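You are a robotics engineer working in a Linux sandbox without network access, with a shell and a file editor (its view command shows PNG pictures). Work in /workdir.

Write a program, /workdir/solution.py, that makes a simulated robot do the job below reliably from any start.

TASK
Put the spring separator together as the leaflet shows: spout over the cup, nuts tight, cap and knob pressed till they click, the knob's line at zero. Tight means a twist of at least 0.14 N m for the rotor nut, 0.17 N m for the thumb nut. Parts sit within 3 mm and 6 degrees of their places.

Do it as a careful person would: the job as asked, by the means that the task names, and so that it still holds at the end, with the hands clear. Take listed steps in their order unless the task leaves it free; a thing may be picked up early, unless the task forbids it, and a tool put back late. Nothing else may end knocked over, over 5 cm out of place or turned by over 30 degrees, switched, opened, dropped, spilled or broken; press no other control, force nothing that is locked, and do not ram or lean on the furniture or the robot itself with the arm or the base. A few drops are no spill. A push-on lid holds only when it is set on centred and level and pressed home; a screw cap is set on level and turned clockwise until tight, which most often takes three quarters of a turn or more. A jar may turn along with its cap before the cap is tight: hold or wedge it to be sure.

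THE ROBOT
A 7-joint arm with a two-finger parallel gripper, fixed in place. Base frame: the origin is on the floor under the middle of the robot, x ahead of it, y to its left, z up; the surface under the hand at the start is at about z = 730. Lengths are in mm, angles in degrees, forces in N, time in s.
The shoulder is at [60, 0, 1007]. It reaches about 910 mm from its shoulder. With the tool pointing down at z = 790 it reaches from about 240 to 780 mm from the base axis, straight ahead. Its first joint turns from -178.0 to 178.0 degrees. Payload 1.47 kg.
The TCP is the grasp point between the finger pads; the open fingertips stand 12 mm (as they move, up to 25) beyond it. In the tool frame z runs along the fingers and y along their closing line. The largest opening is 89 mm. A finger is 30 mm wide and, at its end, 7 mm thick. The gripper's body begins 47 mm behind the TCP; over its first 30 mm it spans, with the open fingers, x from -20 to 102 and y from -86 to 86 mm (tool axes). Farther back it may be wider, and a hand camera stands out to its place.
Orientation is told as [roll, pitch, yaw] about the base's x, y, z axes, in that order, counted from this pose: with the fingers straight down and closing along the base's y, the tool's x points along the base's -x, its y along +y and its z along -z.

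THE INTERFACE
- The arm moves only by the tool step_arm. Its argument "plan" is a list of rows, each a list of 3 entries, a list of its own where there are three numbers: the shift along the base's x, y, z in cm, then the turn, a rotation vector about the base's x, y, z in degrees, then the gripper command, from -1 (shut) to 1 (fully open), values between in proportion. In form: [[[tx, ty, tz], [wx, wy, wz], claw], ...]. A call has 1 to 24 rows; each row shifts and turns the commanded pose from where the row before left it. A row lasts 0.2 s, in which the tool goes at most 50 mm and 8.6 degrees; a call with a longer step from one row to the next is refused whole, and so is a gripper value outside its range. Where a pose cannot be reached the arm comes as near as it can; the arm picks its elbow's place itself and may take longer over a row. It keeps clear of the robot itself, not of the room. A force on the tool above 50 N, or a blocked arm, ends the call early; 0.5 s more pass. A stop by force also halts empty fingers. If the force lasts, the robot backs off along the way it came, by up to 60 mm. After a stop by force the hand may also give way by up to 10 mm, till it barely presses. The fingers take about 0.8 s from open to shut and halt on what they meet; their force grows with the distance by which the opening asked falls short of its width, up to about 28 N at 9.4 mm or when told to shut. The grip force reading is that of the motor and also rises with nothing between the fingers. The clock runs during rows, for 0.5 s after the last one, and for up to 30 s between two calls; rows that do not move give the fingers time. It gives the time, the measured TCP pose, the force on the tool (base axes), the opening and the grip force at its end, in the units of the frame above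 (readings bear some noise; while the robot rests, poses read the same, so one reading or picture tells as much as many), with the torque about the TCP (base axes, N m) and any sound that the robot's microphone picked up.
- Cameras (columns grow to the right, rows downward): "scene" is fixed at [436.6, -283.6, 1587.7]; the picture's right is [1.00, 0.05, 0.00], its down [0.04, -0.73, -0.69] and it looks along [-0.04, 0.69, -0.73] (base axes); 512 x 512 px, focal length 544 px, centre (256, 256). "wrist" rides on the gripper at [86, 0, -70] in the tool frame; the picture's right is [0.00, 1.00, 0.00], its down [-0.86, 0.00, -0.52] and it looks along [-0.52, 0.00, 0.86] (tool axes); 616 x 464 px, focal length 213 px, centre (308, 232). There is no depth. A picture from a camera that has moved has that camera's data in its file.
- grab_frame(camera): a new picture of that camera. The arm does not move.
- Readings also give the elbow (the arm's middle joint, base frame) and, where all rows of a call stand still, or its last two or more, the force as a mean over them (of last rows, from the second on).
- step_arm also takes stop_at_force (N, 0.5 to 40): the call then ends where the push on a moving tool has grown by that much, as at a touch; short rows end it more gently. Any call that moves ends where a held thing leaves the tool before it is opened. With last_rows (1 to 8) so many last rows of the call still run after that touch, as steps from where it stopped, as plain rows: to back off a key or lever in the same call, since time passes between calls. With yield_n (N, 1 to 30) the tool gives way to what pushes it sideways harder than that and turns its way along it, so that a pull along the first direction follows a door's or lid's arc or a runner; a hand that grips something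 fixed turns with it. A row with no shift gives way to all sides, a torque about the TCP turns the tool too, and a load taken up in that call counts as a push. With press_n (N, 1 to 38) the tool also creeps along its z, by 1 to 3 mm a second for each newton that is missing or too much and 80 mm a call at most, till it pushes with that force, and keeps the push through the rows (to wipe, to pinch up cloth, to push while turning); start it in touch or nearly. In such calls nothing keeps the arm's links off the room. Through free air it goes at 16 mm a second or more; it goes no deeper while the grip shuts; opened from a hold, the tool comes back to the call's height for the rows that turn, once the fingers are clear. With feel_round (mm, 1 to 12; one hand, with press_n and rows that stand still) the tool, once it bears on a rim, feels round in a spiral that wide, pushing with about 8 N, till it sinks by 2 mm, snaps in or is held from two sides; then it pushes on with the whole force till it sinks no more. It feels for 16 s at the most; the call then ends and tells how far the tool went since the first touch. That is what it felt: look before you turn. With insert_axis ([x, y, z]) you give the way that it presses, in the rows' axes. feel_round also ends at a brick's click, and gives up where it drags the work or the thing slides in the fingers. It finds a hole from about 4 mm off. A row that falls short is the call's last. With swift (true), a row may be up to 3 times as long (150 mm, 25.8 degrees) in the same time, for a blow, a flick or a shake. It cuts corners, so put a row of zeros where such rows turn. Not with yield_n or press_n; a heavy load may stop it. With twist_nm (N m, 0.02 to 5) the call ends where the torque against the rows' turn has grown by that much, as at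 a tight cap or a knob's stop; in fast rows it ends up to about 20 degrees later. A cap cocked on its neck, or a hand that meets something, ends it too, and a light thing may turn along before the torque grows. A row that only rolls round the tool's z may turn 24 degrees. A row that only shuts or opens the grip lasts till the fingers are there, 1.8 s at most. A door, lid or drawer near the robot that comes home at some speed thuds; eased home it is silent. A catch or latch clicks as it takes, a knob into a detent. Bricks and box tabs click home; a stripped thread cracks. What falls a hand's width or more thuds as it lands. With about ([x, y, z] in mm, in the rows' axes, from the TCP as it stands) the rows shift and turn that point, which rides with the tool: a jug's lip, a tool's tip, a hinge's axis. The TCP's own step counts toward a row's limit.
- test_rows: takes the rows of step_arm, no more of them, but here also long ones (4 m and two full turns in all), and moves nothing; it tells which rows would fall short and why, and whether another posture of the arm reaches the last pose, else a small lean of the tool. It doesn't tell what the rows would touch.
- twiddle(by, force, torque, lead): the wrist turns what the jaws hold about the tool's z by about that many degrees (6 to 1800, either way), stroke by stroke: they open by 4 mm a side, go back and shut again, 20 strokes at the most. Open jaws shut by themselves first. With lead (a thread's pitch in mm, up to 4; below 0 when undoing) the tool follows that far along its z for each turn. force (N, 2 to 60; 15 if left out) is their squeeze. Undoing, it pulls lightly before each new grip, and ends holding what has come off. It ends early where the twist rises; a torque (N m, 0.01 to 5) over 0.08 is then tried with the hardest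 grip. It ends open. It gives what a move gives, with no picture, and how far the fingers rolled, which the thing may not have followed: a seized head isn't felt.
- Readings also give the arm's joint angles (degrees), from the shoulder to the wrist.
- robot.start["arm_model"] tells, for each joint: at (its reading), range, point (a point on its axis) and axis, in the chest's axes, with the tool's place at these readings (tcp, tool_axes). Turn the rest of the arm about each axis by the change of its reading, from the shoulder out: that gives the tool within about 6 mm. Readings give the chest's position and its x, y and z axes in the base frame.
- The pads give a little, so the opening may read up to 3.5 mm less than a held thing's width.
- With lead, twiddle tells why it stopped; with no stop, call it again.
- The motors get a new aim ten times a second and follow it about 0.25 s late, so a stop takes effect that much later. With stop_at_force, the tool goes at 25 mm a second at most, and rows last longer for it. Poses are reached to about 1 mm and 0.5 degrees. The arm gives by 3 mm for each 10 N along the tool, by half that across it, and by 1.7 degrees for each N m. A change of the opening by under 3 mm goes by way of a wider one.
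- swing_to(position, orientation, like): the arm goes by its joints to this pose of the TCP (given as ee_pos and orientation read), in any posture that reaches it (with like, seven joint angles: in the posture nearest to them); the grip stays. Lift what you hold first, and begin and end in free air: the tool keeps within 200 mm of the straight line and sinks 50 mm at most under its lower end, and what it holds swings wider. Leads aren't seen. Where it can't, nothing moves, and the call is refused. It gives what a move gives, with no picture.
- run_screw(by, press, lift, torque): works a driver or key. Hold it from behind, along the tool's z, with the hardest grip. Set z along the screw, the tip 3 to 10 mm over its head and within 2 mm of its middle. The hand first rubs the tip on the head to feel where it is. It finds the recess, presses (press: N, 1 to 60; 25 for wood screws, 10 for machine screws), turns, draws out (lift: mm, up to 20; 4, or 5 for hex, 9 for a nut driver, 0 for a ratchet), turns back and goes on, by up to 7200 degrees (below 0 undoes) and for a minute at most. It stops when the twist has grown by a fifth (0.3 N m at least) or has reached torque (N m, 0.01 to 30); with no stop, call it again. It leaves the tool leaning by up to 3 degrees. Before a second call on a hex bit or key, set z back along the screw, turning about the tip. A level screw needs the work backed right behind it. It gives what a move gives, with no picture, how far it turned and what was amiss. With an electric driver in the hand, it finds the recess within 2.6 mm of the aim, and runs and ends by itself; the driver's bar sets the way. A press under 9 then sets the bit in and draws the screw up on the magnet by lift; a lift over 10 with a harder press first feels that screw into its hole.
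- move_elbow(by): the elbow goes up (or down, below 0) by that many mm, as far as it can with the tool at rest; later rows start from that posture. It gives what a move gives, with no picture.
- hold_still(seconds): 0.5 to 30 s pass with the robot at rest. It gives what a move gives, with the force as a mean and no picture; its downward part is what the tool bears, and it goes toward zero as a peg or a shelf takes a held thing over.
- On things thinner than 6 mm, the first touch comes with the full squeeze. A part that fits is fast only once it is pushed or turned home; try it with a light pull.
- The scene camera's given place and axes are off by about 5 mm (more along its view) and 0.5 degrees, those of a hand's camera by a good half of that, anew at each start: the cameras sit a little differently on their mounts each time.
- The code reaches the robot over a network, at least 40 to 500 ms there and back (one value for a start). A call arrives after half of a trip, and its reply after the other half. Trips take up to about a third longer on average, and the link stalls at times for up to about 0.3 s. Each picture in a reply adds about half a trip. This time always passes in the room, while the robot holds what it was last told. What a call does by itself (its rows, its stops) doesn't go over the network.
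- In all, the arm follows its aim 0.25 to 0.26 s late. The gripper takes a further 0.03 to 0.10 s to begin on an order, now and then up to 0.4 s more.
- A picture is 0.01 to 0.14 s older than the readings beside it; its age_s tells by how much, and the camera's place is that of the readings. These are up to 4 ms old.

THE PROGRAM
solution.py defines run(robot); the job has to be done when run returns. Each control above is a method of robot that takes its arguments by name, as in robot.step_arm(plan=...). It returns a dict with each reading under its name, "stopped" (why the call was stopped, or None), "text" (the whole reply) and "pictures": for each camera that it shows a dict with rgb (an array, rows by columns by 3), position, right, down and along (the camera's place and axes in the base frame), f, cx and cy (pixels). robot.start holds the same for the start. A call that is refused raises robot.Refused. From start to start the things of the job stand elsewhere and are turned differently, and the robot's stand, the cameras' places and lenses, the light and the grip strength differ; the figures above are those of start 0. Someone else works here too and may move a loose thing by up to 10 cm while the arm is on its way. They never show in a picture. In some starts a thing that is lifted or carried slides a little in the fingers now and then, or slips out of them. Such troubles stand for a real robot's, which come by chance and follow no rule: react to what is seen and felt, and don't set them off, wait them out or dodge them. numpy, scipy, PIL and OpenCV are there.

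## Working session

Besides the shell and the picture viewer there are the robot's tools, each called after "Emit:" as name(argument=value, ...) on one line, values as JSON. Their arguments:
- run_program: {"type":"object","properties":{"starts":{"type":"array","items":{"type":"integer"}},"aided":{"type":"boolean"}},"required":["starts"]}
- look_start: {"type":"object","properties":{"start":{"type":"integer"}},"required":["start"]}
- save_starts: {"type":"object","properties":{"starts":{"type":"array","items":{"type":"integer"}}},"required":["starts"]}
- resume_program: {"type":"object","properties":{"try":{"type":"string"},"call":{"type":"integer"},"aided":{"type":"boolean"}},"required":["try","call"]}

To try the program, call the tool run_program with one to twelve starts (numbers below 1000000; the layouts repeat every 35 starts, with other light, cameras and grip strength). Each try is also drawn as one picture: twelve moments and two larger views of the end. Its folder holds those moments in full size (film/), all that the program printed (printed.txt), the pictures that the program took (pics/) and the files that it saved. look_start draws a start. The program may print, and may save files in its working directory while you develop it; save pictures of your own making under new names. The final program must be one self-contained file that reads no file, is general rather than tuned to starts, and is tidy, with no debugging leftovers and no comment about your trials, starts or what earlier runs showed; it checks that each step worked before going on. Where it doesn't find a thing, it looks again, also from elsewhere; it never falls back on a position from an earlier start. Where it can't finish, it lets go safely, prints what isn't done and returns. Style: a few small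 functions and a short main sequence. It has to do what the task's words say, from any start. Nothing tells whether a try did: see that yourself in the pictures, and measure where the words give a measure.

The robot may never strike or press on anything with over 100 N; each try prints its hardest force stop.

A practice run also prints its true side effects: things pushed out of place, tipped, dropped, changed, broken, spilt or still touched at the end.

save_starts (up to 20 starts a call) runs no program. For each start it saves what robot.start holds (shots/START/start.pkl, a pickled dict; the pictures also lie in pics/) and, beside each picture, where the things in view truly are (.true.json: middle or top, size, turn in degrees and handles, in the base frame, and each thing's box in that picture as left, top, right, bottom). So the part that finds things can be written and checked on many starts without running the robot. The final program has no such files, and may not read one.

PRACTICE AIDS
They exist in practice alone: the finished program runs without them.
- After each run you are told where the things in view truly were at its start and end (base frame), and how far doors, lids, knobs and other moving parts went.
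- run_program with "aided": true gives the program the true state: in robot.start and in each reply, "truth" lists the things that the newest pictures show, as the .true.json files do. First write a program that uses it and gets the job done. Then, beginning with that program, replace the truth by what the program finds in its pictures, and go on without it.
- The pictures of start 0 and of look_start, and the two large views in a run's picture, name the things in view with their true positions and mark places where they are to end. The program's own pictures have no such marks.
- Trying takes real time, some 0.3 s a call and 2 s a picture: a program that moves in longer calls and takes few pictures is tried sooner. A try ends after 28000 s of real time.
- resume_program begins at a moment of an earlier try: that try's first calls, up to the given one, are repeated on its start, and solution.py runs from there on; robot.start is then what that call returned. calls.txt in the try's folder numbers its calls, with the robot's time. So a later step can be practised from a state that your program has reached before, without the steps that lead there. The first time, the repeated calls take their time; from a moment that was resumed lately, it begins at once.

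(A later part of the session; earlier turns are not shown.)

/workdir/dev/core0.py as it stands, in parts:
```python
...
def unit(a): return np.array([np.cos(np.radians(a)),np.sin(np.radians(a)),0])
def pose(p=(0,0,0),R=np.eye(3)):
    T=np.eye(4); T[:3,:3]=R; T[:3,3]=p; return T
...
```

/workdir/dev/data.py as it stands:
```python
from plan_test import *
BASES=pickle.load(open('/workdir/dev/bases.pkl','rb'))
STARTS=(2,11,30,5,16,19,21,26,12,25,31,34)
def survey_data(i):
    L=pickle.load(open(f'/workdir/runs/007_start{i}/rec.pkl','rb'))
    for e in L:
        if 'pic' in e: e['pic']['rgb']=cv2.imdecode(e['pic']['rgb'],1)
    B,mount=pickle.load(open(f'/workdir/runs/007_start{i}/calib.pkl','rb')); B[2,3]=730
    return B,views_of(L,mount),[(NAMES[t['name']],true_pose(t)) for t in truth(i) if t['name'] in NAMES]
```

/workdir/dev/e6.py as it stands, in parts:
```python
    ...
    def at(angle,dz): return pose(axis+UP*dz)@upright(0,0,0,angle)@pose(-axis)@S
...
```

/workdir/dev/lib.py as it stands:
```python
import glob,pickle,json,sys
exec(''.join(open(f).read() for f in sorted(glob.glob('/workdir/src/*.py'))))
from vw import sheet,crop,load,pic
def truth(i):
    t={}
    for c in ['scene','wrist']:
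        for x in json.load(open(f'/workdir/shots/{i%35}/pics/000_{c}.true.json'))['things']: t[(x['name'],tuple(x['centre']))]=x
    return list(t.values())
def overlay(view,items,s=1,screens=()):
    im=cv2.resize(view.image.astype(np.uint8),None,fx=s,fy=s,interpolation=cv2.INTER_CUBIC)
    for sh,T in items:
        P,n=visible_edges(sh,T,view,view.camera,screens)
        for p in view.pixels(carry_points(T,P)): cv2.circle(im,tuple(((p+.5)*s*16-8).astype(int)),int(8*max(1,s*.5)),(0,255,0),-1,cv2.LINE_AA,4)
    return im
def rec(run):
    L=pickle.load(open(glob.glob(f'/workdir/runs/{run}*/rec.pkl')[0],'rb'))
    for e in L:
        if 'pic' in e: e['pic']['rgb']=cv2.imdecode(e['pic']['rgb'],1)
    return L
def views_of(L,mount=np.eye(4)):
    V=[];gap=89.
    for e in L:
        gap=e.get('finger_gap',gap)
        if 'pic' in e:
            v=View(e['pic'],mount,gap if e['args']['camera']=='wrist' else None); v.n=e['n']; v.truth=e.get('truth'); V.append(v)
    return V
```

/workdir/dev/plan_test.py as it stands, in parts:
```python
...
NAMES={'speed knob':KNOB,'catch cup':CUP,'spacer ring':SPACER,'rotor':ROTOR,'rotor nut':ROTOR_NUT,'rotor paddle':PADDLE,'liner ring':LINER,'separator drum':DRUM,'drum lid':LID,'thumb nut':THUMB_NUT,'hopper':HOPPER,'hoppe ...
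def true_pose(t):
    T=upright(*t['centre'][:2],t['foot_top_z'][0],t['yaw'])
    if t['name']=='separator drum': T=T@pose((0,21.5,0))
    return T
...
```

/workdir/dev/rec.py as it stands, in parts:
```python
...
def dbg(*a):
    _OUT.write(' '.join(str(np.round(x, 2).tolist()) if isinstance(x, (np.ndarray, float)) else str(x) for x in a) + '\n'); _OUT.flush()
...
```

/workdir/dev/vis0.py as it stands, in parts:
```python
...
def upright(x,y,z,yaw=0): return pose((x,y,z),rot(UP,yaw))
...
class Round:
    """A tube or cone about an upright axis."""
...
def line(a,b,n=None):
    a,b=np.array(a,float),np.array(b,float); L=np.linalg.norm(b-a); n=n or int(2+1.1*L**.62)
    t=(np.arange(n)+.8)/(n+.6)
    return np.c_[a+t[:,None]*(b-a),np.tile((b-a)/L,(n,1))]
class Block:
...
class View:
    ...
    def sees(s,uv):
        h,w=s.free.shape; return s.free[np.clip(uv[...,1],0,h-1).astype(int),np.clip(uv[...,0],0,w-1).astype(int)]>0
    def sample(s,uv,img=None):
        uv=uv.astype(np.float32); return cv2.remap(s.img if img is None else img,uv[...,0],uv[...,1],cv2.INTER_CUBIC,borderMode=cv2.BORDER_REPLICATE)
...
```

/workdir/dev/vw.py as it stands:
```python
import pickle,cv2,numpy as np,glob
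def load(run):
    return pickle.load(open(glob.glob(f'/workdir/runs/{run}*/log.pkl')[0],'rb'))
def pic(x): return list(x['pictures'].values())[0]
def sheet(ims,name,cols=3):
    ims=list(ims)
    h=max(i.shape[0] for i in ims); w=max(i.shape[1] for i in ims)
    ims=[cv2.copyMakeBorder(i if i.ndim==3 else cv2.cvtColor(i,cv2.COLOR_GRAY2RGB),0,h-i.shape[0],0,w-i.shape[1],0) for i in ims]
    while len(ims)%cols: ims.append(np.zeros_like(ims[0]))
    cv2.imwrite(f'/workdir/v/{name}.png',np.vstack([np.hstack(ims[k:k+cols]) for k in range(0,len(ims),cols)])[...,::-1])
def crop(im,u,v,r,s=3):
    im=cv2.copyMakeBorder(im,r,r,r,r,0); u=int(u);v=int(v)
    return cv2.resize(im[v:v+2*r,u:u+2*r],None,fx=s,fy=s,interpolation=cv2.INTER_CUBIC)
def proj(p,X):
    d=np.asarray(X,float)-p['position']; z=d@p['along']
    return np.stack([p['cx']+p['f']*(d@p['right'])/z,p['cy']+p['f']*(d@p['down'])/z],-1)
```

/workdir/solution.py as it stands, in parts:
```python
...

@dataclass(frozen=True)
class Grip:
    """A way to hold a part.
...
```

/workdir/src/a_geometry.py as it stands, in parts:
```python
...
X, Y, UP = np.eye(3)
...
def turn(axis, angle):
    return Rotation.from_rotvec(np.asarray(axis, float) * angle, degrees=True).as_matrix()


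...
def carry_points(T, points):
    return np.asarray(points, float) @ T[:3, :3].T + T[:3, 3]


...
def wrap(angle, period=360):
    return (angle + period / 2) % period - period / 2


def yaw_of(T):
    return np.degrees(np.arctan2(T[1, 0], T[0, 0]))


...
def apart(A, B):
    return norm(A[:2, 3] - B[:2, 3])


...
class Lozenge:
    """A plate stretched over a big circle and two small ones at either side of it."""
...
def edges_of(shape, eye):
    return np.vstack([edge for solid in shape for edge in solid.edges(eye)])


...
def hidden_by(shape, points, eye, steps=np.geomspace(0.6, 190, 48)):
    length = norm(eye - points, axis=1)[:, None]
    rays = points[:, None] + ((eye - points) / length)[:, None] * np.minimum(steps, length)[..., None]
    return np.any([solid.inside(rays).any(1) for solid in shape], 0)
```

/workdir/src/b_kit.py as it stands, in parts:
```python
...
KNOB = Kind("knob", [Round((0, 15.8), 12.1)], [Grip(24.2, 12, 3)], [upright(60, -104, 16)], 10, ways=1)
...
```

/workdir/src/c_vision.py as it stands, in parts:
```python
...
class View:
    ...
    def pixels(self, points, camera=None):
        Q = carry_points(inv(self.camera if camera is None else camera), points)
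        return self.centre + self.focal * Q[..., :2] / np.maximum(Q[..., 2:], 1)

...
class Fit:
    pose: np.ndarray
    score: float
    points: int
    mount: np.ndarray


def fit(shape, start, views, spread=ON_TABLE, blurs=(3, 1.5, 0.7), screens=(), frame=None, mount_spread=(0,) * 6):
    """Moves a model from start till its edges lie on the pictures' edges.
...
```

```bash
cd /workdir/dev; python3 - <<'E'
from lib import *
L=rec('008'); s=pickle.load(open('/workdir/runs/008_start0/state_nut.pkl','rb'))
V=views_of(L,s['mount'])
from data import NAMES,true_pose
ims=[]
for v in V[10:18]:
    t=[t for t in (v.truth or []) if t['name']=='speed knob']
    if not t: continue
    T=true_pose(t[0]); f=fit(KNOB.shape,T,[v],(2,2,0,0,0,0)); print(v.n,t[0]['centre'],t[0]['yaw'],t[0]['foot_top_z'],f.score)
    x,y=np.meshgrid(np.arange(-18,18,.1),-np.arange(-18,18,.1))
    ims.append(np.clip(v.sample(v.pixels(carry_points(f.pose,np.dstack([x,y,16.3+0*x])))),0,255).astype(np.uint8))
    u=v.pixels(f.pose[:3,3]+UP*10); ims.append(crop(v.image.astype(np.uint8),*u,45,4))
sheet(ims[:12],'knob',4)
E
sed -n 1,75p /workdir/runs/008_start0/dbg.txt | cut -c1-220 | tail -45
```

```text
28 [529.0, 318.0, 738.0] -46.0 [730.0, 747.0] 0.7283424435419682
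31 [529.0, 318.0, 738.0] -46.0 [730.0, 747.0] 0.6264392495622644
34 [529.0, 318.0, 739.0] -46.0 [730.0, 747.0] 0.6562763388952989
37 [371.0, 407.0, 916.0] 45.0 [907.0, 925.0] 0.6484489588085336
40 [371.0, 407.0, 774.0] 45.0 [765.0, 782.0] 0.627303147436956
43 [372.0, 407.0, 756.0] 45.0 [748.0, 765.0] 0.4292228333124496
45 [372.0, 407.0, 756.0] 45.0 [748.0, 765.0] 0.44284907700947057
47 [372.0, 407.0, 756.0] 45.0 [748.0, 765.0] 0.4522113515016139
see knob [-0.44, -0.15] -0.0 0.73 66
   #29 24 {'stop_at_force': 5} t66.9 p[529.6, 317.4, 819.2] F[-0.3, -0.1, 0.3] M[0.01, -0.03, 0.01] g35.5/0.0 j3=-122 
   #30 10 {'stop_at_force': 5} t69.5 p[529.4, 316.9, 779.6] F[0.07, -0.01, -0.26] M[0.02, -0.02, -0.03] g35.5/0.1 j3=-125 
   #31 picture
see knob [0.11, 0.14] 0.0 0.63 66
   #32 7 {'stop_at_force': 5} t71.8 p[528.5, 318.0, 756.9] F[-0.1, -0.07, 0.41] M[0.02, -0.01, 0.01] g35.5/0.0 j3=-124 
   #33 1  t72.8 p[528.5, 318.0, 756.9] F[-0.26, -0.19, 0.0] M[-0.02, 0.0, -0.02] g24.4/27.4 j3=-124 
gap 24.4 24.2
   #34 picture
off [-0.75, -0.46, 0.5] [0.01, -0.04, -0.2]
in hand [-0.4, 0.01, 0.23] [-0.2, 0.37, 0.0] 0.66 35
   #35 2  t74.0 p[529.7, 317.5, 772.0] F[1.2, -0.2, 0.0] M[0.0, 0.03, 0.0] g24.4/27.8 j3=-123 
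   #36 18  t78.2 p[371.7, 406.9, 930.8] F[-0.22, 0.21, -0.37] M[-0.03, 0.01, -0.01] g24.4/27.6 j3=-91 
   #37 picture
in hand [-2.66, 0.22, -1.19] [0.15, -0.99, 0.01] 0.68 34
base [0.11, 0.09] 0.12 0.52 368
over [-0.51, 0.95, 158.95]
   #38 24 {'stop_at_force': 5} t83.9 p[371.4, 407.2, 813.0] F[-0.7, -0.3, -0.3] M[-0.01, 0.0, 0.0] g24.4/27.8 j3=-104 
   #39 7 {'stop_at_force': 5} t85.9 p[371.5, 407.1, 788.5] F[-0.13, 0.0, -0.23] M[0.02, 0.0, 0.0] g24.4/27.5 j3=-107 
   #40 picture
in hand [-1.84, 0.13, -1.75] [0.19, 0.23, 0.01] 0.59 33
base [-0.29, -0.06] 0.12 0.54 121
over [-0.34, 1.07, 16.68]
   #41 3 {'stop_at_force': 5} t87.4 p[373.1, 406.6, 785.3] F[-0.02, 0.06, -0.26] M[0.02, 0.0, -0.01] g24.4/27.7 j3=-107 
   #42 16 {'stop_at_force': 4} t91.0 p[372.8, 406.9, 771.3] F[-1.3, 0.4, 0.4] M[0.02, 0.02, 0.0] g24.4/27.9 j3=-109 stopped in row 15: the force on the tool changed by as much as was asked; the commanded pose now lies on
   #43 picture
ended False [0.15, 0.26, -0.51]
in hand [-2.82, 0.15, -1.08] [0.06, -0.07, 0.01] 0.43 35
   #44 10 {'stop_at_force': 6} t92.8 p[372.8, 407.0, 771.3] F[-0.2, -0.1, 0.4] M[0.02, -0.02, -0.01] g24.4/28.1 j3=-109 stopped in row 5: the force on the tool changed by as much as was asked; the commanded pose now lies
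   #45 picture
press [0.32, 0.39, -0.51]
TRUTH knob [60.01, -104.43, 26.0] [748.0, 765.0] yaw 90 tilt 0
   #46 10 {'stop_at_force': 6} t94.6 p[372.8, 407.1, 771.3] F[-0.1, -0.1, 1.4] M[-0.01, 0.02, 0.02] g24.4/28.1 j3=-109 stopped in row 5: the force on the tool changed by as much as was asked; the commanded pose now lies 
   #47 picture
press [0.24, 0.46, -0.5]
TRUTH knob [60.01, -104.43, 26.0] [748.0, 765.0] yaw 90 tilt 0
   #48 10 {'stop_at_force': 6} t96.5 p[372.8, 407.1, 771.3] F[-0.6, -0.7, 0.8] M[-0.01, -0.03, 0.03] g24.4/27.8 j3=-109 stopped in row 5: the force on the tool changed by as much as was asked; the commanded pose now lies
   #49 picture
press [0.32, 0.53, -0.5]
TRUTH knob [60.01, -104.43, 26.0] [748.0, 765.0] yaw 90 tilt 0
   #50 1  t97.7 p[372.7, 407.2, 771.3] F[0.0, -0.08, -0.23] M[-0.02, -0.01, 0.02] g36.3/0.1 j3=-109 
   #51 5  t99.3 p[372.5, 407.0, 800.6] F[0.1, -0.06, 0.04] M[-0.01, 0.0, -0.03] g36.3/0.0 j3=-105 
   #52 picture
TRUTH knob [59.31, -103.72, 26.0] [748.0, 765.0] yaw 90 tilt 0
CHECKPOINT knob 52
```

View /workdir/v/knob.png

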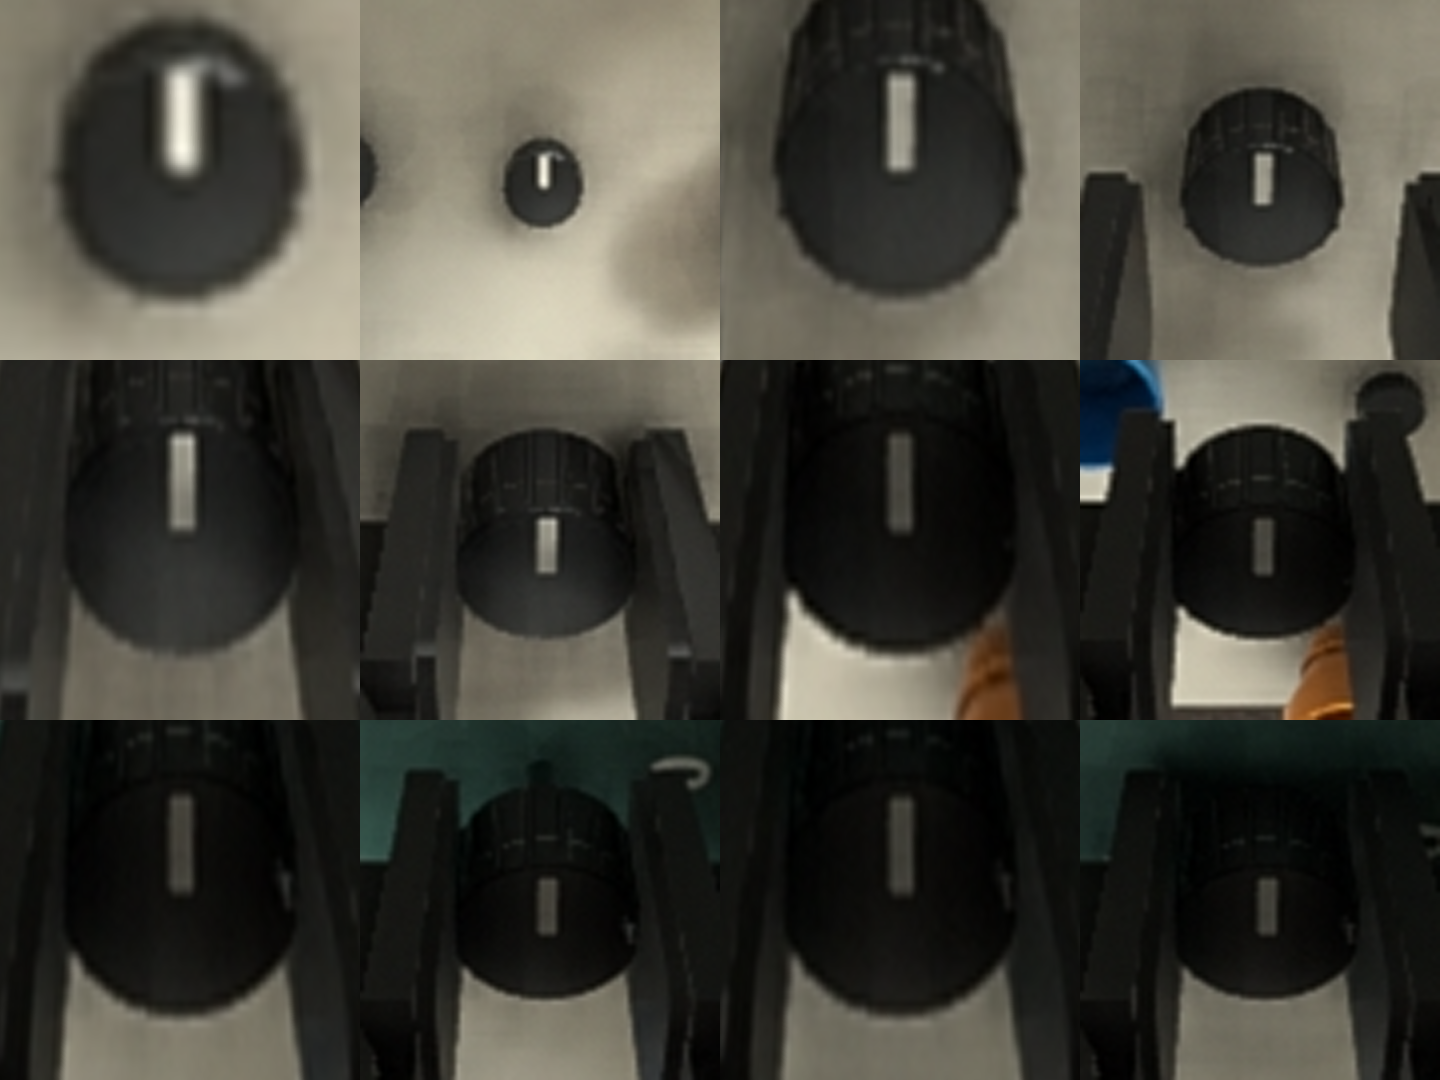

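```bash
cd /workdir; cp -r src src_old; cat > src/b_kit.py <<'E'
# ---------------------------------------------------------------- the kit
# The base's frame lies on the table under the spindle: x along the tie rods, -y toward the cup.
# A part's frame lies in the middle of its underside. A tint is log(R/G), log(B/G) and log(G),
# counted from the table's own.

TABLE_Z = 730.0
PITCH = 1.0
RODS = (-68.0, 68.0)
QUARTERS = (0, 90, 180, 270)
BASE = [Block((-87, 87), (-65.3, 65), (0, 48.2), rims="tv"), Block((-87, 87), (-137.1, -60), (0, 14.5), rims="t"),
        Round((48, 51.9), 47.25, rims="t"), *(Round((54, 156), 2.85, at=(x, 0), rims="") for x in RODS),
        Round((52, 61.5), 7.6, rims=""), Block((-5, 5), (-5, 5), (62, 86), rims="v"), Round((86, 99), 2.9, rims="")]
PADDLE_REST = [Block((-15.6, 15.6), (-61.8, 61.8), (0, 11.6), rims="t")]
LEAFLET = np.array([(x, 0.35 * z, z) for x in range(-220, 221, 10) for z in range(0, 271, 10)])


@dataclass(frozen=True)
class Grip:
    """A way to hold a part.

    width: what lies between the pads; spare: how much wider they open; low: the least height of the
    fingertips on the part; side: how far a pinched wall is from the part's axis.
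    """
    width: float
    spare: float
    low: float
    side: float = 0.0
    headings: tuple = tuple(range(0, 360, 15))


@dataclass(frozen=True)
class Looks:
    """From above a part has this tint within radius at this height; mark: points of a tint that tells its turn."""
    tint: tuple
    radius: float
    height: float
    mark: tuple = ()
    mark_tint: tuple = ()


@dataclass(frozen=True)
class Kind:
    """A kind of part.

    sink: how far above its seat it first meets the machine; ways: in how many turns it is alike;
    thread, snap: how much of the way home is screwed or pressed; stand: its height on the table.
    """
    name: str
    shape: list
    looks: Looks
    grips: list
    seats: list
    sink: float
    ways: int = 24
    thread: float = 0.0
    snap: float = 0.0
    stand: float = 0.0


def wall_grips(width, low, radius):
    return [Grip(width, 16, low, side) for side in (-radius, radius)]


BLACK = (-0.02, 0.05, -0.9)
KNOB = Kind("knob", [Round((0, 15.8), 12.1), Block((-1.2, 1.2), (1, 11), (15.8, 16.3), rims="t")],
            Looks(BLACK, 10, 16, tuple((0, y, 16) for y in range(5, 11)), (0, 0, 1)),
            [Grip(24.2, 12, 3)], [upright(60, -104, 16)], 10, ways=1, snap=2)
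CUP = Kind("cup", [Round((0, 40), (23, 27.3), (0, 24.8))], Looks((-1.14, 0.56, -1.08), 22, 40),
           [Grip(54, 12, 24)], [upright(0, -102.2, 16)], 6)
SPACER = Kind("spacer", [Round((0, 10), 13.6, 8.3)], Looks(BLACK, 11, 10),
              [Grip(27.2, 12, 1.5)], [upright(0, 0, 53)], 47)
ROTOR = Kind("rotor", [
    Round((0, 4.5), 44.05, rims="t"), Round((4.5, 26), 12.5, rims="t"),
    Block((-4.9, 4.9), (-4.9, 4.9), (25, 26), rims="t", solid=False),
    *(Block((18.3, 42.6), (-5, 5), (4.5, 13.6), turn(UP, a), "t") for a in QUARTERS),
    *(Block((21.3, 39.6), (-2.1, 2.1), (5, 13.6), turn(UP, a), "t", False) for a in QUARTERS)],
    Looks((0.02, -0.06, -0.15), 25, 13.6), [Grip(25, 12, 15)], [upright(0, 0, 63)], 37, ways=4)
ROTOR_NUT = Kind("rotor nut", [Round((5.2, 22), 11.9), Round((21, 22), 3.4, rims="t"), Round((0, 5.2), 7.5, rims="")],
                 Looks((0.23, -0.88, -0.35), 10, 22), [Grip(23.8, 12, 8)], [upright(0, 0, 89)], 11, thread=6)
PADDLE = Kind("paddle", [Block((-8.6, 8.6), (-1.95, 1.95), (0, 27.8))], Looks((0.9, -0.09, -0.8), 3, 22),
              [Grip(3.9, 9, 15, headings=(0, 180)), Grip(17.6, 4, 22.5, headings=(90, 270))],
              [upright(*(30.3 * unit(a))[:2], 68, a) for a in QUARTERS], 9, ways=2, stand=5)
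LINER = Kind("liner", [Round((0, 40), 50.25, 48.1)], Looks((0, 0, -0.7), 40, 40),
             wall_grips(4.3, 27, 49), [upright(0, 0, 50)], 62)
DRUM = Kind("drum", [Round((0, 88), 54.6, 51.6), Block((-13.3, 13.3), (-70.6, -41), (60.7, 86.4), turn(X, 22)),
                     Block((-13.5, 13.5), (-63.2, -53), (36, 70), rims="tv")],
            Looks((-0.06, 0.01, -0.06), 50, 88,
                  tuple((x, y, z) for x in range(-12, 13, 6) for y, z in ((-60, 62), (-70, 56), (-80, 52))), (1, -1, 0)),
            wall_grips(5.6, 64, 52.3), [upright(0, 0, 50)], 62, ways=1)
LID = Kind("lid", [Lozenge((6, 10.5), 56.7, 10.5, 68), Round((10.5, 29), 21.1, 14.75, rims="t"),
                   *(Round((10, 10.9), 3.2, at=(x, 0), rims="t") for x in RODS)],
           Looks((-0.04, 0.08, -0.6), 30, 10), [Grip(42.2, 12, 13)], [upright(0, 0, 133)], 20, ways=2)
THUMB_NUT = Kind("thumb nut", [Round((5.6, 16), 12.3), Round((15, 16), 3, rims="t"), Round((0, 5.6), 8, rims="")],
                 Looks(BLACK, 10, 16), [Grip(24.6, 12, 4)], [upright(x, 0, 144) for x in RODS], 13, thread=6)
HOPPER = Kind("hopper", [Round((38.5, 52), 28, 25.1, rims="t"), Round((18, 38.5), (17, 28), rims=""),
                         Round((13.8, 16.8), 19.2), Round((0, 13.8), 13.7, rims="")],
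              Looks((0.64, -0.9, -1.05), 22, 52), [Grip(56, 12, 37)], [upright(0, 0, 148.3)], 14)
CAP = Kind("cap", [Round((6, 8.95), 28.6, rims="t"), Round((8.95, 24), 7.5, rims="t")], Looks((0, 0.03, 0.3), 24, 8.95),
           [Grip(15, 12, 10.5)], [upright(0, 0, 194.3)], 7, snap=2)
LEAFLET_ORDER = (KNOB, CUP, SPACER, ROTOR, ROTOR_NUT, PADDLE, LINER, DRUM, LID, THUMB_NUT, HOPPER, CAP)
PLAINEST_FIRST = (CUP, HOPPER, ROTOR_NUT, PADDLE, LID, CAP, ROTOR, LINER, DRUM, KNOB, SPACER, THUMB_NUT)


E
cat > src/d_finding.py <<'E'
# ---------------------------------------------------------------- finding things on the table

CELL = 1.5


class Chart:
    """Views laid onto level planes round the base; an edge that truly lies at a level shows sharply there."""

    def __init__(self, views, base):
        self.views, self.base, self.levels, self.tints = views, base, {}, []
        self.spots = carry_points(base, np.dstack(np.meshgrid(np.arange(-480, 430, CELL), np.arange(-340, 280, CELL), 0)))
        for view in views:
            logs = np.log(view.image + 8)
            uv = view.pixels(self.spots[30:-70:8, 70:-60:8].reshape(-1, 3))
            logs -= np.median(view.sample(uv[view.sees(uv)], logs), 0)
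            self.tints.append(np.dstack([logs[..., 0] - logs[..., 1], logs[..., 2] - logs[..., 1], logs[..., 1]]))

    def samples(self, points):
        """Each view's tints at the points, and their weights: the steeper the look, the greater."""
        for view, tints in zip(self.views, self.tints):
            uv, rays = view.pixels(points), view.camera[:3, 3] - points
            weight = view.sees(uv) * np.maximum(rays[..., 2] / norm(rays, axis=-1), 0) ** 3
            yield view.sample(uv, tints, cv2.INTER_LINEAR), weight[..., None].astype(np.float32)

    def tints_at(self, points):
        samples = list(self.samples(points))
        return sum(tints * weight for tints, weight in samples) / (sum(weight for _, weight in samples) + 1e-6)

    def edges_at(self, z):
        """The edges at this height, as vectors at twice the angle of their normals."""
        if z not in self.levels:
            edges, total = 0, 0.15
            for tints, weight in self.samples(self.spots + UP * z):
                x, y = cv2.Sobel(tints, -1, 1, 0), cv2.Sobel(tints, -1, 0, 1)
                doubled = np.dstack([(x * x - y * y).sum(2), 2 * (x * y).sum(2)])
                edges += weight * doubled / ((x * x + y * y).sum(2, keepdims=True) + 0.3)
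                total += weight
            self.levels[z] = edges / total
        return self.levels[z]

    def votes(self, edges):
        """How well these level edges match with their origin at each spot."""
        votes = 0
        for z in np.unique(edges[:, 2]):
            x, y, _, along_x, along_y, _ = edges[edges[:, 2] == z].T
            half = int(max(abs(x).max(), abs(y).max()) / CELL) + 1
            kernel = np.zeros((2, 2 * half + 1, 2 * half + 1))
            rows, columns = np.round(np.array([y, x]) / CELL).astype(int) + half
            kernel[:, rows, columns] = along_y ** 2 - along_x ** 2, -2 * along_x * along_y
            votes += sum(cv2.filter2D(self.edges_at(z)[..., k], -1, kernel[k], borderType=cv2.BORDER_CONSTANT)
                         for k in (0, 1))
        return votes / len(edges)

    def likely_spots(self, kind):
        """Where a part of this kind may stand, by its tint and its circles; the likeliest first."""
        looks, eye = kind.looks, np.array([0, 0.01, 3000])
        disc = cv2.getStructuringElement(cv2.MORPH_ELLIPSE, (2 * int(looks.radius / CELL) + 1,) * 2)
        tints = cv2.filter2D(self.tints_at(self.spots + UP * (kind.stand + looks.height)), -1, disc / disc.sum())
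        value = np.exp(-0.5 * (((tints - looks.tint) / (0.25, 0.25, 0.5)) ** 2).sum(2))
        rounds = [solid for solid in kind.shape if isinstance(solid, Round) and not solid.at.any()]
        if rounds:
            rims = edges_of(rounds, eye)
            value *= self.votes(rims[(abs(rims[:, 5]) < 0.01) & (rims[:, 2] > 1) & ~hidden_by(rounds, rims[:, :3], eye)])
        peaks = (value == cv2.dilate(value, np.ones((15, 15)))) & (value > 0.12)
        return self.spots[peaks][np.argsort(-value[peaks])][:8]

    def turned_to_mark(self, kind, T):
        """The pose turned to where the part's mark shows best, and how clearly it shows there."""
        points = np.array([carry_points(T @ upright(0, 0, 0, angle), kind.looks.mark) for angle in range(360)])
        value = self.tints_at(points).mean(1) @ kind.looks.mark_tint
        value -= (np.roll(value, 35) + np.roll(value, -35)) / 2
        return T @ upright(0, 0, 0, value.argmax()), value.max()

    def leaflet(self):
        """Points on the leaflet that leans behind the base, found by its straight foot; none if it isn't near."""
        best = (0.4, np.zeros((0, 3)))
        behind = carry_points(inv(self.base), self.spots)[..., 1] > 85
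        for yaw in np.arange(-20, 20.1, 1):
            votes = self.votes(line(-215 * unit(yaw) + UP * 5, 215 * unit(yaw) + UP * 5)) * behind
            if votes.max() > best[0]:
                foot = self.spots[np.unravel_index(votes.argmax(), votes.shape)]
                best = votes.max(), carry_points(upright(*foot, yaw_of(self.base) + yaw), LEAFLET - 8 * Y)
        return best[1]


@dataclass(eq=False)
class Part:
    kind: Kind
    pose: np.ndarray


def loose_spread(kind, reach):
    return reach, reach, 0, 0, 0, 8 * (kind.ways < 24)


def identify(chart, kind, spot, screens):
    """The pose of a part of this kind that stands at the spot, or None if something else is there."""
    views = sorted(chart.views, key=lambda view: (not view.sees(view.pixels([spot]))[0], norm(view.camera[:3, 3] - spot)))[:4]
    T = upright(*spot[:2], TABLE_Z + kind.stand)
    if kind.looks.mark:
        T = fit(kind.shape[:1], T, views, (3, 3, 0, 0, 0, 0), screens=screens).pose
        T, clearness = chart.turned_to_mark(kind, T)
        if clearness < 0.33:
            return None
    elif kind.ways < 24:
        T = max((fit(kind.shape, T @ upright(0, 0, 0, yaw), views, loose_spread(kind, 3), (2, 1))
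                 for yaw in range(0, 360 // kind.ways, 12)), key=lambda found: found.score).pose
    found = fit(kind.shape, T, views, loose_spread(kind, 3), (2, 1, 0.7), screens)
    dbg('identify', kind.name, carry_points(inv(chart.base), found.pose[:3, 3]), found.score)
    return found.pose if found.score > 0.17 else None


def find_parts(chart, wanted):
    """The loose parts that the chart shows, of each kind as many as are wanted at most."""
    parts = []
    for kind in [kind for kind in PLAINEST_FIRST if kind in wanted]:
        for spot in chart.likely_spots(kind):
            taken = [(BASE, chart.base)] + [(part.kind.shape, part.pose) for part in parts]
            x, y, _ = carry_points(inv(chart.base), spot)
            if (abs(x) < 90 and -140 < y < 68) or any(apart(part.pose, pose(spot)) < part.kind.looks.radius + 10 for part in parts):
                continue
            T = identify(chart, kind, spot, taken)
            if T is not None:
                parts.append(Part(kind, T))
            if sum(part.kind is kind for part in parts) == wanted.count(kind):
                break
    return parts


E
sed -i 's/^@dataclass(frozen=True)\nclass Kind/XX/' src/b_kit.py
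python3 - <<'E'
import re
p='/workdir/src/b_kit.py'; s=open(p).read()
s=s.replace('@dataclass(frozen=True)\nclass Kind','@dataclass(frozen=True, eq=False)\nclass Kind'); open(p,'w').write(s)
p='/workdir/dev/lib.py'; s=open(p).read()
s=s.replace("exec(''","def dbg(*a): pass\nexec(''"); open(p,'w').write(s)
E
mv src/g_job.py src_old/g_job_keep.py
cat > dev/det3.py <<'E'
from data import *
import lib
wanted=[k for k in LEAFLET_ORDER for s in k.seats]
for i in map(int,sys.argv[1:]):
    B,V,P=survey_data(i); t=time.time(); log=[]
    lib.dbg=lambda *a: log.append(a)
    C=Chart(V,B); parts=find_parts(C,wanted); t1=time.time()-t
    s=''
    for p in parts:
        k,T=min([(k,T) for k,T in P if k is p.kind],key=lambda e:apart(e[1],p.pose))
        s+=f" {k.name[:5]}:{apart(T,p.pose):.1f}"+(f"/{wrap(yaw_of(p.pose)-yaw_of(T),360/k.ways):.0f}" if k.ways<24 else '')
    L=C.leaflet()
    print(i,len(parts),s,'\n    ',' '.join(f'{a[3]:.2f}' for a in log),'leaf',np.round(carry_points(inv(B),L[[0,-28]])[:,:2]).tolist() if len(L) else None,round(t1),round(time.time()-t))
E
cd dev; (python3 det3.py 2 11 30 5 16 19 > /tmp/a.txt 2>&1 &) ; python3 det3.py 21 26 12 25 31 34; sleep 5; cat /tmp/a.txt
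```

```text
21 16  cup:1.8 hoppe:1.5 rotor:0.8 paddl:1.6/1 paddl:1.0/0 paddl:1.1/-1 paddl:0.9/-1 lid:1.4/0 cap:1.5 rotor:1.3/0 liner:0.3 drum:0.4/-0 knob:1.1/2 space:1.4 thumb:1.9 thumb:2.0 
     0.57 0.65 0.55 0.41 0.45 0.50 0.52 0.55 0.49 0.63 0.46 0.28 0.68 0.64 0.66 0.63 leaf [[-325.0, 178.0], [113.0, 140.0]] 16 18
26 16  cup:0.4 hoppe:0.5 rotor:0.7 paddl:0.9/2 paddl:1.3/3 paddl:0.3/-0 paddl:0.4/-0 lid:1.1/0 cap:0.8 rotor:0.9/0 liner:0.2 drum:0.6/0 knob:0.5/-1 space:0.7 thumb:0.7 thumb:1.0 
     0.49 0.55 0.50 0.41 0.39 0.45 0.46 0.51 0.35 0.62 0.42 0.27 0.57 0.54 0.58 0.58 leaf [[-274.0, 191.0], [166.0, 199.0]] 14 16
12 16  cup:0.6 hoppe:0.3 rotor:0.8 paddl:0.9/1 paddl:0.5/0 paddl:0.9/-0 paddl:0.4/-0 lid:0.5/0 cap:0.3 rotor:0.9/0 liner:0.7 drum:0.6/-1 knob:0.2/1 space:0.8 thumb:0.4 thumb:0.6 
     0.54 0.63 0.61 0.50 0.49 0.51 0.53 0.61 0.54 0.70 0.46 0.23 0.72 0.66 0.68 0.70 leaf [[-238.0, 179.0], [202.0, 187.0]] 18 20
25 16  cup:0.2 hoppe:0.3 rotor:0.5 paddl:0.7/-0 paddl:0.7/-2 paddl:0.8/-0 paddl:0.6/-1 lid:1.0/-0 cap:0.5 rotor:0.9/-0 liner:0.8 drum:1.3/0 knob:0.8/-2 space:0.4 thumb:0.8 thumb:0.6 
     0.54 0.58 0.63 0.49 0.50 0.50 0.56 0.60 0.46 0.63 0.48 0.34 0.74 0.67 0.65 0.63 leaf [[-220.0, 145.0], [220.0, 161.0]] 17 19
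31 16  cup:0.4 hoppe:0.5 rotor:0.6 paddl:0.4/1 paddl:0.7/-0 paddl:0.6/1 paddl:0.3/3 lid:0.7/0 cap:0.8 rotor:0.7/0 liner:0.4 drum:0.2/0 knob:0.3/0 space:133.6 thumb:0.4 thumb:132.0 
     0.58 0.54 0.63 0.49 0.54 0.48 0.47 0.59 0.64 0.70 0.53 0.34 0.69 0.30 0.70 0.37 leaf [[-254.0, 176.0], [186.0, 199.0]] 19 21
34 16  cup:0.3 hoppe:1.0 rotor:1.2 paddl:0.7/-0 paddl:0.5/-1 paddl:0.6/-1 paddl:0.2/-1 lid:0.7/0 cap:0.9 rotor:0.9/0 liner:1.5 drum:1.1/0 knob:0.5/-2 space:1.0 thumb:0.8 thumb:0.5 
     0.63 0.60 0.58 0.58 0.58 0.57 0.52 0.61 0.56 0.70 0.50 0.45 0.76 0.67 0.70 0.68 leaf [[-363.0, 142.0], [73.0, 89.0]] 18 20
2 16  cup:1.5 hoppe:0.8 rotor:1.2 paddl:1.5/2 paddl:1.2/2 paddl:1.3/1 paddl:1.3/2 lid:0.7/-0 cap:1.1 rotor:0.3/-0 liner:1.5 drum:1.0/0 knob:0.6/1 space:1.0 thumb:0.4 thumb:0.9 
     0.34 0.36 0.43 0.34 0.34 0.32 0.36 0.40 0.43 0.52 0.29 0.22 0.52 0.50 0.52 0.50 leaf [[-252.0, 200.0], [188.0, 193.0]] 15 16
11 16  cup:0.6 hoppe:0.5 rotor:1.1 paddl:1.0/2 paddl:1.4/0 paddl:0.5/1 paddl:2.0/-0 lid:1.3/0 cap:1.2 rotor:1.0/0 liner:0.9 drum:1.0/0 knob:0.7/-1 space:1.5 thumb:0.6 thumb:0.4 
     0.55 0.56 0.53 0.46 0.47 0.49 0.49 0.53 0.47 0.72 0.48 0.32 0.71 0.66 0.56 0.59 leaf [[-268.0, 201.0], [171.0, 177.0]] 14 15
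30 16  cup:2.4 hoppe:1.4 rotor:1.3 paddl:2.2/0 paddl:2.3/-1 paddl:1.6/2 paddl:2.0/0 lid:1.5/-0 cap:2.0 rotor:1.7/-0 liner:1.6 drum:1.4/1 knob:1.7/1 space:408.4 thumb:2.2 thumb:409.7 
     0.36 0.39 0.47 0.36 0.44 0.44 0.45 0.43 0.36 0.47 0.37 0.22 0.52 0.24 0.51 0.33 leaf [[-215.0, 162.0], [225.0, 162.0]] 17 19
5 16  cup:0.9 hoppe:0.6 rotor:1.5 paddl:0.2/0 paddl:1.2/1 paddl:0.7/1 paddl:0.5/2 lid:0.8/-0 cap:0.7 rotor:0.4/-0 liner:1.4 drum:0.9/-1 knob:0.5/-0 space:0.5 thumb:0.9 thumb:0.3 
     0.61 0.68 0.64 0.50 0.56 0.55 0.52 0.58 0.57 0.70 0.46 0.29 0.74 0.68 0.72 0.73 leaf [[-224.0, 194.0], [215.0, 194.0]] 18 20
16 16  cup:1.1 hoppe:1.2 rotor:0.6 paddl:0.9/0 paddl:1.0/1 paddl:0.6/-0 paddl:0.5/0 lid:0.1/-0 cap:1.1 rotor:0.4/0 liner:0.5 drum:0.3/0 knob:1.0/1 space:100.3 thumb:1.0 thumb:99.3 
     0.62 0.55 0.69 0.54 0.59 0.57 0.63 0.63 0.60 0.72 0.62 0.47 0.75 0.36 0.68 0.46 leaf [[-238.0, 196.0], [202.0, 203.0]] 18 20
19 16  cup:0.6 hoppe:0.9 rotor:0.8 paddl:1.1/0 paddl:0.4/1 paddl:0.3/0 paddl:0.5/-1 lid:0.8/-0 cap:0.9 rotor:0.4/0 liner:0.4 drum:0.9/-0 knob:0.4/-0 space:0.6 thumb:0.6 thumb:0.5 
     0.49 0.56 0.50 0.43 0.44 0.48 0.49 0.53 0.46 0.59 0.35 0.31 0.57 0.57 0.60 0.60 leaf [[-249.0, 191.0], [191.0, 184.0]] 19 22
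```

```bash
cd /workdir; python3 - <<'E'
p='/workdir/src/d_finding.py'; s=open(p).read()
i=s.index('def identify')
s=s[:i]+'''def identify(chart, kind, spot, screens):
    """How well a part of this kind fits what stands at the spot."""
    views = sorted(chart.views, key=lambda view: (not view.sees(view.pixels([spot]))[0], norm(view.camera[:3, 3] - spot)))[:4]
    T = upright(*spot[:2], TABLE_Z + kind.stand)
    if kind.looks.mark:
        T = fit(kind.shape[:1], T, views, (3, 3, 0, 0, 0, 0), screens=screens).pose
        T, clearness = chart.turned_to_mark(kind, T)
        if clearness < 0.33:
            return Fit(T)
    elif kind.ways < 24:
        T = max((fit(kind.shape, T @ upright(0, 0, 0, yaw), views[:2], loose_spread(kind, 3), (2, 1))
                 for yaw in range(0, 360 // kind.ways, 12)), key=lambda found: found.score).pose
    found = fit(kind.shape, T, views, loose_spread(kind, 3), (2, 1, 0.7), screens)
    dbg('identify', kind.name, carry_points(inv(chart.base), found.pose[:3, 3]), found.score)
    return found


def find_parts(chart, wanted):
    """The loose parts that the chart shows, of each kind as many as are wanted at most."""
    def vacant(spot):
        x, y, _ = carry_points(inv(chart.base), spot)
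        return (abs(x) > 90 or not -140 < y < 68) and all(
            apart(part.pose, pose(spot)) > part.kind.looks.radius + 10 for part in parts)

    parts = []
    for kind in filter(wanted.count, PLAINEST_FIRST):
        screens = [(BASE, chart.base)] + [(part.kind.shape, part.pose) for part in parts]
        fits = [identify(chart, kind, spot, screens) for spot in filter(vacant, chart.likely_spots(kind))]
        for found in sorted(fits, key=lambda found: -found.score):
            if found.score > 0.15 and vacant(found.pose[:3, 3]) and sum(part.kind is kind for part in parts) < wanted.count(kind):
                parts.append(Part(kind, found.pose))
    return parts


'''
s=s.replace("(value > 0.12)","(value > max(0.1, 0.55 * value.max()))")
open(p,'w').write(s)
p='/workdir/src/c_vision.py'; s=open(p).read()
s=s.replace('''    score: float
    points: int
    mount: np.ndarray
''','''    score: float = 0.0
    points: int = 0
    mount: np.ndarray = None
''')
open(p,'w').write(s)
E
cd dev; (python3 det3.py 2 11 30 5 16 19 > /tmp/a.txt 2>&1 &) ; python3 det3.py 21 26 12 25 31 34 | cut -c1-260; sleep 5; cat /tmp/a.txt | cut -c1-260
```

```text
21 16  cup:1.8 hoppe:1.5 rotor:0.8 paddl:0.9/-1 paddl:1.1/-1 paddl:1.1/0 paddl:1.6/1 lid:1.4/0 cap:1.5 rotor:1.3/0 liner:0.3 drum:0.4/-0 knob:1.1/2 space:1.4 thumb:1.9 thumb:2.0 
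     0.57 0.65 0.55 0.41 0.45 0.50 0.51 0.55 0.49 0.63 0.46 0.28 0.68 0.64 0.29 0.29 0.66 0.63 leaf [[-325.0, 178.0], [113.0, 140.0]] 19 21
26 16  cup:0.4 hoppe:0.5 rotor:0.7 paddl:0.4/-0 paddl:0.3/-0 paddl:0.9/2 paddl:1.3/3 lid:1.1/0 cap:0.8 rotor:0.9/0 liner:0.2 drum:0.6/0 knob:0.5/-1 space:0.7 thumb:0.7 thumb:1.0 
     0.49 0.55 0.50 0.41 0.39 0.45 0.46 0.51 0.35 0.62 0.42 0.27 0.57 0.54 0.26 0.27 0.58 0.58 leaf [[-274.0, 191.0], [166.0, 199.0]] 18 20
12 16  cup:0.6 hoppe:0.3 rotor:0.8 paddl:0.4/-0 paddl:0.8/-0 paddl:0.9/1 paddl:0.5/0 lid:0.5/0 cap:0.3 rotor:0.9/0 liner:0.7 drum:0.6/-1 knob:0.2/1 space:0.8 thumb:0.6 thumb:0.4 
     0.54 0.63 0.61 0.50 0.49 0.51 0.53 0.61 0.54 0.70 0.46 0.23 0.72 0.66 0.30 0.30 0.68 0.70 leaf [[-238.0, 179.0], [202.0, 187.0]] 17 20
25 16  cup:0.2 hoppe:0.3 rotor:0.5 paddl:0.7/-1 paddl:0.7/-2 paddl:0.7/-0 paddl:0.8/-0 lid:1.0/-0 cap:0.5 rotor:0.9/-0 liner:0.8 drum:1.3/0 knob:0.8/-2 space:0.4 thumb:0.8 thumb:0.6 
     0.54 0.58 0.63 0.49 0.50 0.48 0.56 0.60 0.46 0.62 0.48 0.34 0.09 0.74 0.67 0.32 0.33 0.65 0.63 leaf [[-220.0, 145.0], [220.0, 161.0]] 17 19
31 16  cup:0.4 hoppe:0.5 rotor:0.6 paddl:0.7/0 paddl:0.5/1 paddl:0.6/1 paddl:0.3/2 lid:0.7/0 cap:0.8 rotor:0.7/0 liner:0.4 drum:0.2/0 knob:0.3/0 space:0.1 thumb:0.8 thumb:0.4 
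     0.58 0.54 0.63 0.49 0.54 0.48 0.47 0.59 0.64 0.70 0.53 0.34 0.69 0.30 0.70 0.31 0.73 0.70 leaf [[-254.0, 176.0], [186.0, 199.0]] 17 19
34 16  cup:0.3 hoppe:1.0 rotor:1.2 paddl:0.6/-0 paddl:0.5/-1 paddl:0.6/-1 paddl:0.2/-1 lid:0.7/0 cap:0.9 rotor:0.9/0 liner:1.5 drum:1.1/0 knob:0.5/-2 space:1.0 thumb:0.8 thumb:0.5 
     0.63 0.60 0.58 0.58 0.58 0.58 0.51 0.61 0.56 0.70 0.50 0.45 0.76 0.67 0.35 0.34 0.70 0.68 leaf [[-363.0, 142.0], [73.0, 89.0]] 17 19
2 16  cup:1.5 hoppe:0.8 rotor:1.2 paddl:1.4/1 paddl:1.2/2 paddl:1.5/2 paddl:1.3/1 lid:0.7/-0 cap:1.1 rotor:0.3/-0 liner:1.5 drum:1.0/0 knob:0.6/1 space:1.0 thumb:0.4 thumb:0.9 
     0.34 0.36 0.43 0.34 0.34 0.32 0.36 0.40 0.43 0.52 0.29 0.22 0.52 0.50 0.25 0.22 0.52 0.50 leaf [[-252.0, 200.0], [188.0, 193.0]] 19 21
11 16  cup:0.6 hoppe:0.5 rotor:1.1 paddl:0.5/1 paddl:2.1/-1 paddl:1.4/1 paddl:1.0/2 lid:1.3/0 cap:1.2 rotor:1.0/0 liner:0.9 drum:1.0/0 knob:0.7/-1 space:1.5 thumb:0.4 thumb:0.6 
     0.55 0.56 0.53 0.46 0.47 0.49 0.48 0.53 0.47 0.72 0.48 0.32 0.71 0.66 0.32 0.32 0.56 0.59 leaf [[-268.0, 201.0], [171.0, 177.0]] 17 20
30 16  cup:2.4 hoppe:1.4 rotor:1.3 paddl:1.6/2 paddl:2.0/-0 paddl:2.3/-1 paddl:2.2/-1 lid:1.5/-0 cap:2.0 rotor:1.7/-0 liner:1.6 drum:1.4/1 knob:1.7/1 space:1.2 thumb:2.2 thumb:1.6 
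     0.36 0.39 0.47 0.36 0.42 0.44 0.44 0.43 0.36 0.47 0.08 0.15 0.11 0.11 0.10 0.09 0.05 0.37 0.22 0.52 0.24 0.52 0.24 0.51 0.50 leaf [[-215.0, 162.0], [225.0, 162.0]] 22 24
5 16  cup:0.9 hoppe:0.6 rotor:1.5 paddl:1.1/1 paddl:0.7/1 paddl:0.5/2 paddl:0.2/0 lid:0.8/-0 cap:0.7 rotor:0.4/-0 liner:1.4 drum:0.9/-1 knob:0.5/-0 space:0.5 thumb:0.3 thumb:0.9 
     0.61 0.68 0.64 0.50 0.56 0.53 0.52 0.58 0.57 0.70 0.46 0.29 0.74 0.68 0.31 0.31 0.72 0.73 leaf [[-224.0, 194.0], [215.0, 194.0]] 16 18
16 16  cup:1.1 hoppe:1.2 rotor:0.6 paddl:0.5/1 paddl:0.9/1 paddl:0.6/-1 paddl:0.9/0 lid:0.1/-0 cap:1.1 rotor:0.4/0 liner:0.5 drum:0.3/0 knob:1.0/1 space:0.7 thumb:0.6 thumb:1.0 
     0.62 0.55 0.69 0.54 0.59 0.57 0.63 0.63 0.60 0.72 0.62 0.47 0.75 0.36 0.74 0.35 0.74 0.68 leaf [[-238.0, 196.0], [202.0, 203.0]] 16 18
19 15  cup:0.6 hoppe:0.9 rotor:0.8 paddl:0.5/-1 paddl:0.3/0 paddl:0.4/1 paddl:1.1/0 lid:0.8/-0 cap:0.9 rotor:0.4/0 liner:0.4 drum:0.9/-0 space:0.6 thumb:0.6 thumb:0.5 
     0.49 0.56 0.50 0.43 0.44 0.49 0.50 0.53 0.46 0.59 0.09 0.35 0.31 0.57 0.29 0.26 0.60 0.60 leaf [[-249.0, 191.0], [191.0, 184.0]] 17 19
```

```bash
cd /workdir; grep -n -A22 "PLAN thumb" runs/009_start0/dbg.txt | cut -c1-200 | sed -n 1,60p; python3 - <<'E'
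import sys; sys.path.insert(0,'dev')
from lib import *
L=rec('009')
print([k for k in L[3].keys()]); print(L[3]['text'])
E
```

```text
255:PLAN thumb nut 0.0 0.0 -60.0
256-   #138 15  t634.2 p[486.8, 367.7, 933.2] y-140 F[0.22, 0.1, 0.07] M[0.0, -0.01, 0.02] g36.8/0.0 j3=-8 
257-   #139 picture
258-see thumb nut [0.9, -0.09] -0.0 0.69 80
259-   #140 24 {'stop_at_force': 5} t640.0 p[487.2, 368.2, 815.9] y-140 F[-0.5, -0.8, 0.7] M[0.01, 0.0, -0.02] g36.2/0.0 j3=-9 
260-   #141 9 {'stop_at_force': 5} t642.5 p[487.4, 367.3, 782.2] y-140 F[0.21, -0.03, 0.0] M[0.0, 0.01, -0.01] g36.2/0.0 j3=-8 
261-   #142 picture
262-see thumb nut [0.03, 0.21] -0.0 0.65 80
263-   #143 7 {'stop_at_force': 5} t644.8 p[486.5, 368.7, 758.0] y-140 F[0.24, 0.21, 0.21] M[0.01, -0.01, 0.01] g36.2/0.0 j3=-8 
264-   #144 1  t645.8 p[486.4, 368.7, 758.0] y-140 F[0.12, 0.12, 0.01] M[0.0, 0.0, 0.0] g23.4/28.1 j3=-8 
265-gap 23.4 24.6
266-   #145 picture
267-off [-0.26, -0.31, 0.64] [0.14, -0.06, 0.42]
268-in hand [0.04, 0.03, 0.2] [0.45, 0.29, 0.0] 0.6 49
269-   #146 2  t647.0 p[486.4, 368.8, 772.9] y-140 F[0.2, -0.2, 0.3] M[0.01, 0.03, -0.03] g23.4/27.5 j3=-8 
270-   #147 19  t651.4 p[355.7, 572.4, 936.0] y-74 F[-0.15, 0.15, 0.09] M[0.03, 0.02, -0.02] g23.4/27.7 j3=6 
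271-   #148 picture
272-in hand [-1.66, 0.19, 1.9] [0.3, 0.1, -0.0] 0.58 49
273-base [0.4, -0.48] 0.27 0.51 164
274-over [-0.44, -1.63, 35.71]
275-   #149 5 {'stop_at_force': 5} t653.4 p[355.0, 570.7, 922.5] y-74 F[-0.37, -0.2, -0.07] M[0.0, 0.01, 0.01] g23.4/28.0 j3=6 
276-   #150 picture
277-in hand [-1.23, 0.15, 1.43] [0.23, 0.03, 0.0] 0.62 49
--
407:PLAN thumb nut 12.0 0.0 -105.0
408-   #267 15  t870.9 p[508.6, 425.0, 937.2] y-108 F[0.44, -0.08, -0.25] M[0.01, 0.01, 0.02] g36.7/0.0 j3=3 
409-   #268 picture
410-see thumb nut [0.08, -0.35] -0.0 0.66 80
411-   #269 24 {'stop_at_force': 5} t876.5 p[508.3, 425.8, 817.8] y-108 F[-0.9, 0.2, -1.0] M[-0.01, -0.01, -0.02] g36.7/0.0 j3=4 
412-   #270 9 {'stop_at_force': 5} t878.9 p[508.0, 425.9, 782.8] y-108 F[0.06, 0.18, -0.08] M[-0.02, -0.01, 0.04] g36.7/0.0 j3=3 
413-   #271 picture
414-see thumb nut [-0.28, 0.08] -0.0 0.56 80
415-   #272 7 {'stop_at_force': 5} t881.2 p[507.9, 425.7, 760.7] y-108 F[0.36, -0.03, 0.01] M[-0.01, -0.04, -0.05] g36.7/0.0 j3=3 
416-   #273 1  t882.4 p[507.9, 425.7, 760.9] y-108 F[0.1, -0.05, 0.24] M[-0.02, 0.02, -0.01] g24.4/27.3 j3=3 
417-gap 24.4 24.6
418-   #274 picture
419-off [-0.23, 0.5, 0.34] [0.23, -0.2, 0.08]
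420-in hand [-0.17, 0.14, 0.21] [-0.02, -0.01, 0.0] 0.44 53
421-   #275 2  t883.7 p[507.6, 425.4, 774.0] y-108 F[0.4, 0.5, 0.7] M[0.0, 0.0, -0.02] g24.4/28.2 j3=3 
422-   #276 19  t888.1 p[451.8, 476.1, 939.4] y-105 F[0.01, 0.04, -0.49] M[0.04, -0.01, 0.06] g24.4/27.8 j3=6 
423-   #277 picture
424-in hand [-2.26, 0.21, 2.07] [0.24, -1.48, 0.0] 0.6 54
425-base [-0.45, 0.28] -0.3 0.47 97
426-over [-0.38, -0.0, 36.26]
427-   #278 5 {'stop_at_force': 5} t890.0 p[451.1, 476.1, 925.5] y-105 F[-0.3, 0.01, 0.08] M[0.0, 0.01, -0.02] g24.4/27.5 j3=6 
428-   #279 picture
429-in hand [-2.18, 0.22, 1.89] [0.19, -1.81, 0.0] 0.58 53
['stopped', 'text', 'time_s', 'ee_pos', 'orientation', 'contact_force', 'wrist_torque', 'finger_gap', 'grasp_force', 'joint angles', 'elbow', "joints allow a turn about the tool's z of", 'chest position', 'chest axes', 'truth', 'call', 'n', 'args']
time_s: 395.8
ee_pos: [323.1, 230.6, 811.4]
orientation: [-0.2, -0.1, -131.3]
contact_force: [0.7, 0.8, 0.4]
wrist_torque: [0.02, -0.02, 0.02]
finger_gap: 13.0
grasp_force: 0.1
joint angles: [42.8, -5.8, -1.6, 152.8, 0.0, 33.0, -7.6]
elbow: [80.0, 14.9, 1305.4]
joints allow a turn about the tool's z of: [180.0, -170.0]
chest position: [-0.0, 0.1, 1007.0]
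chest axes: [[1.0, 0.0, 0.0], [0.0, 1.0, 0.0], [0.0, 0.0, 1.0]]
```

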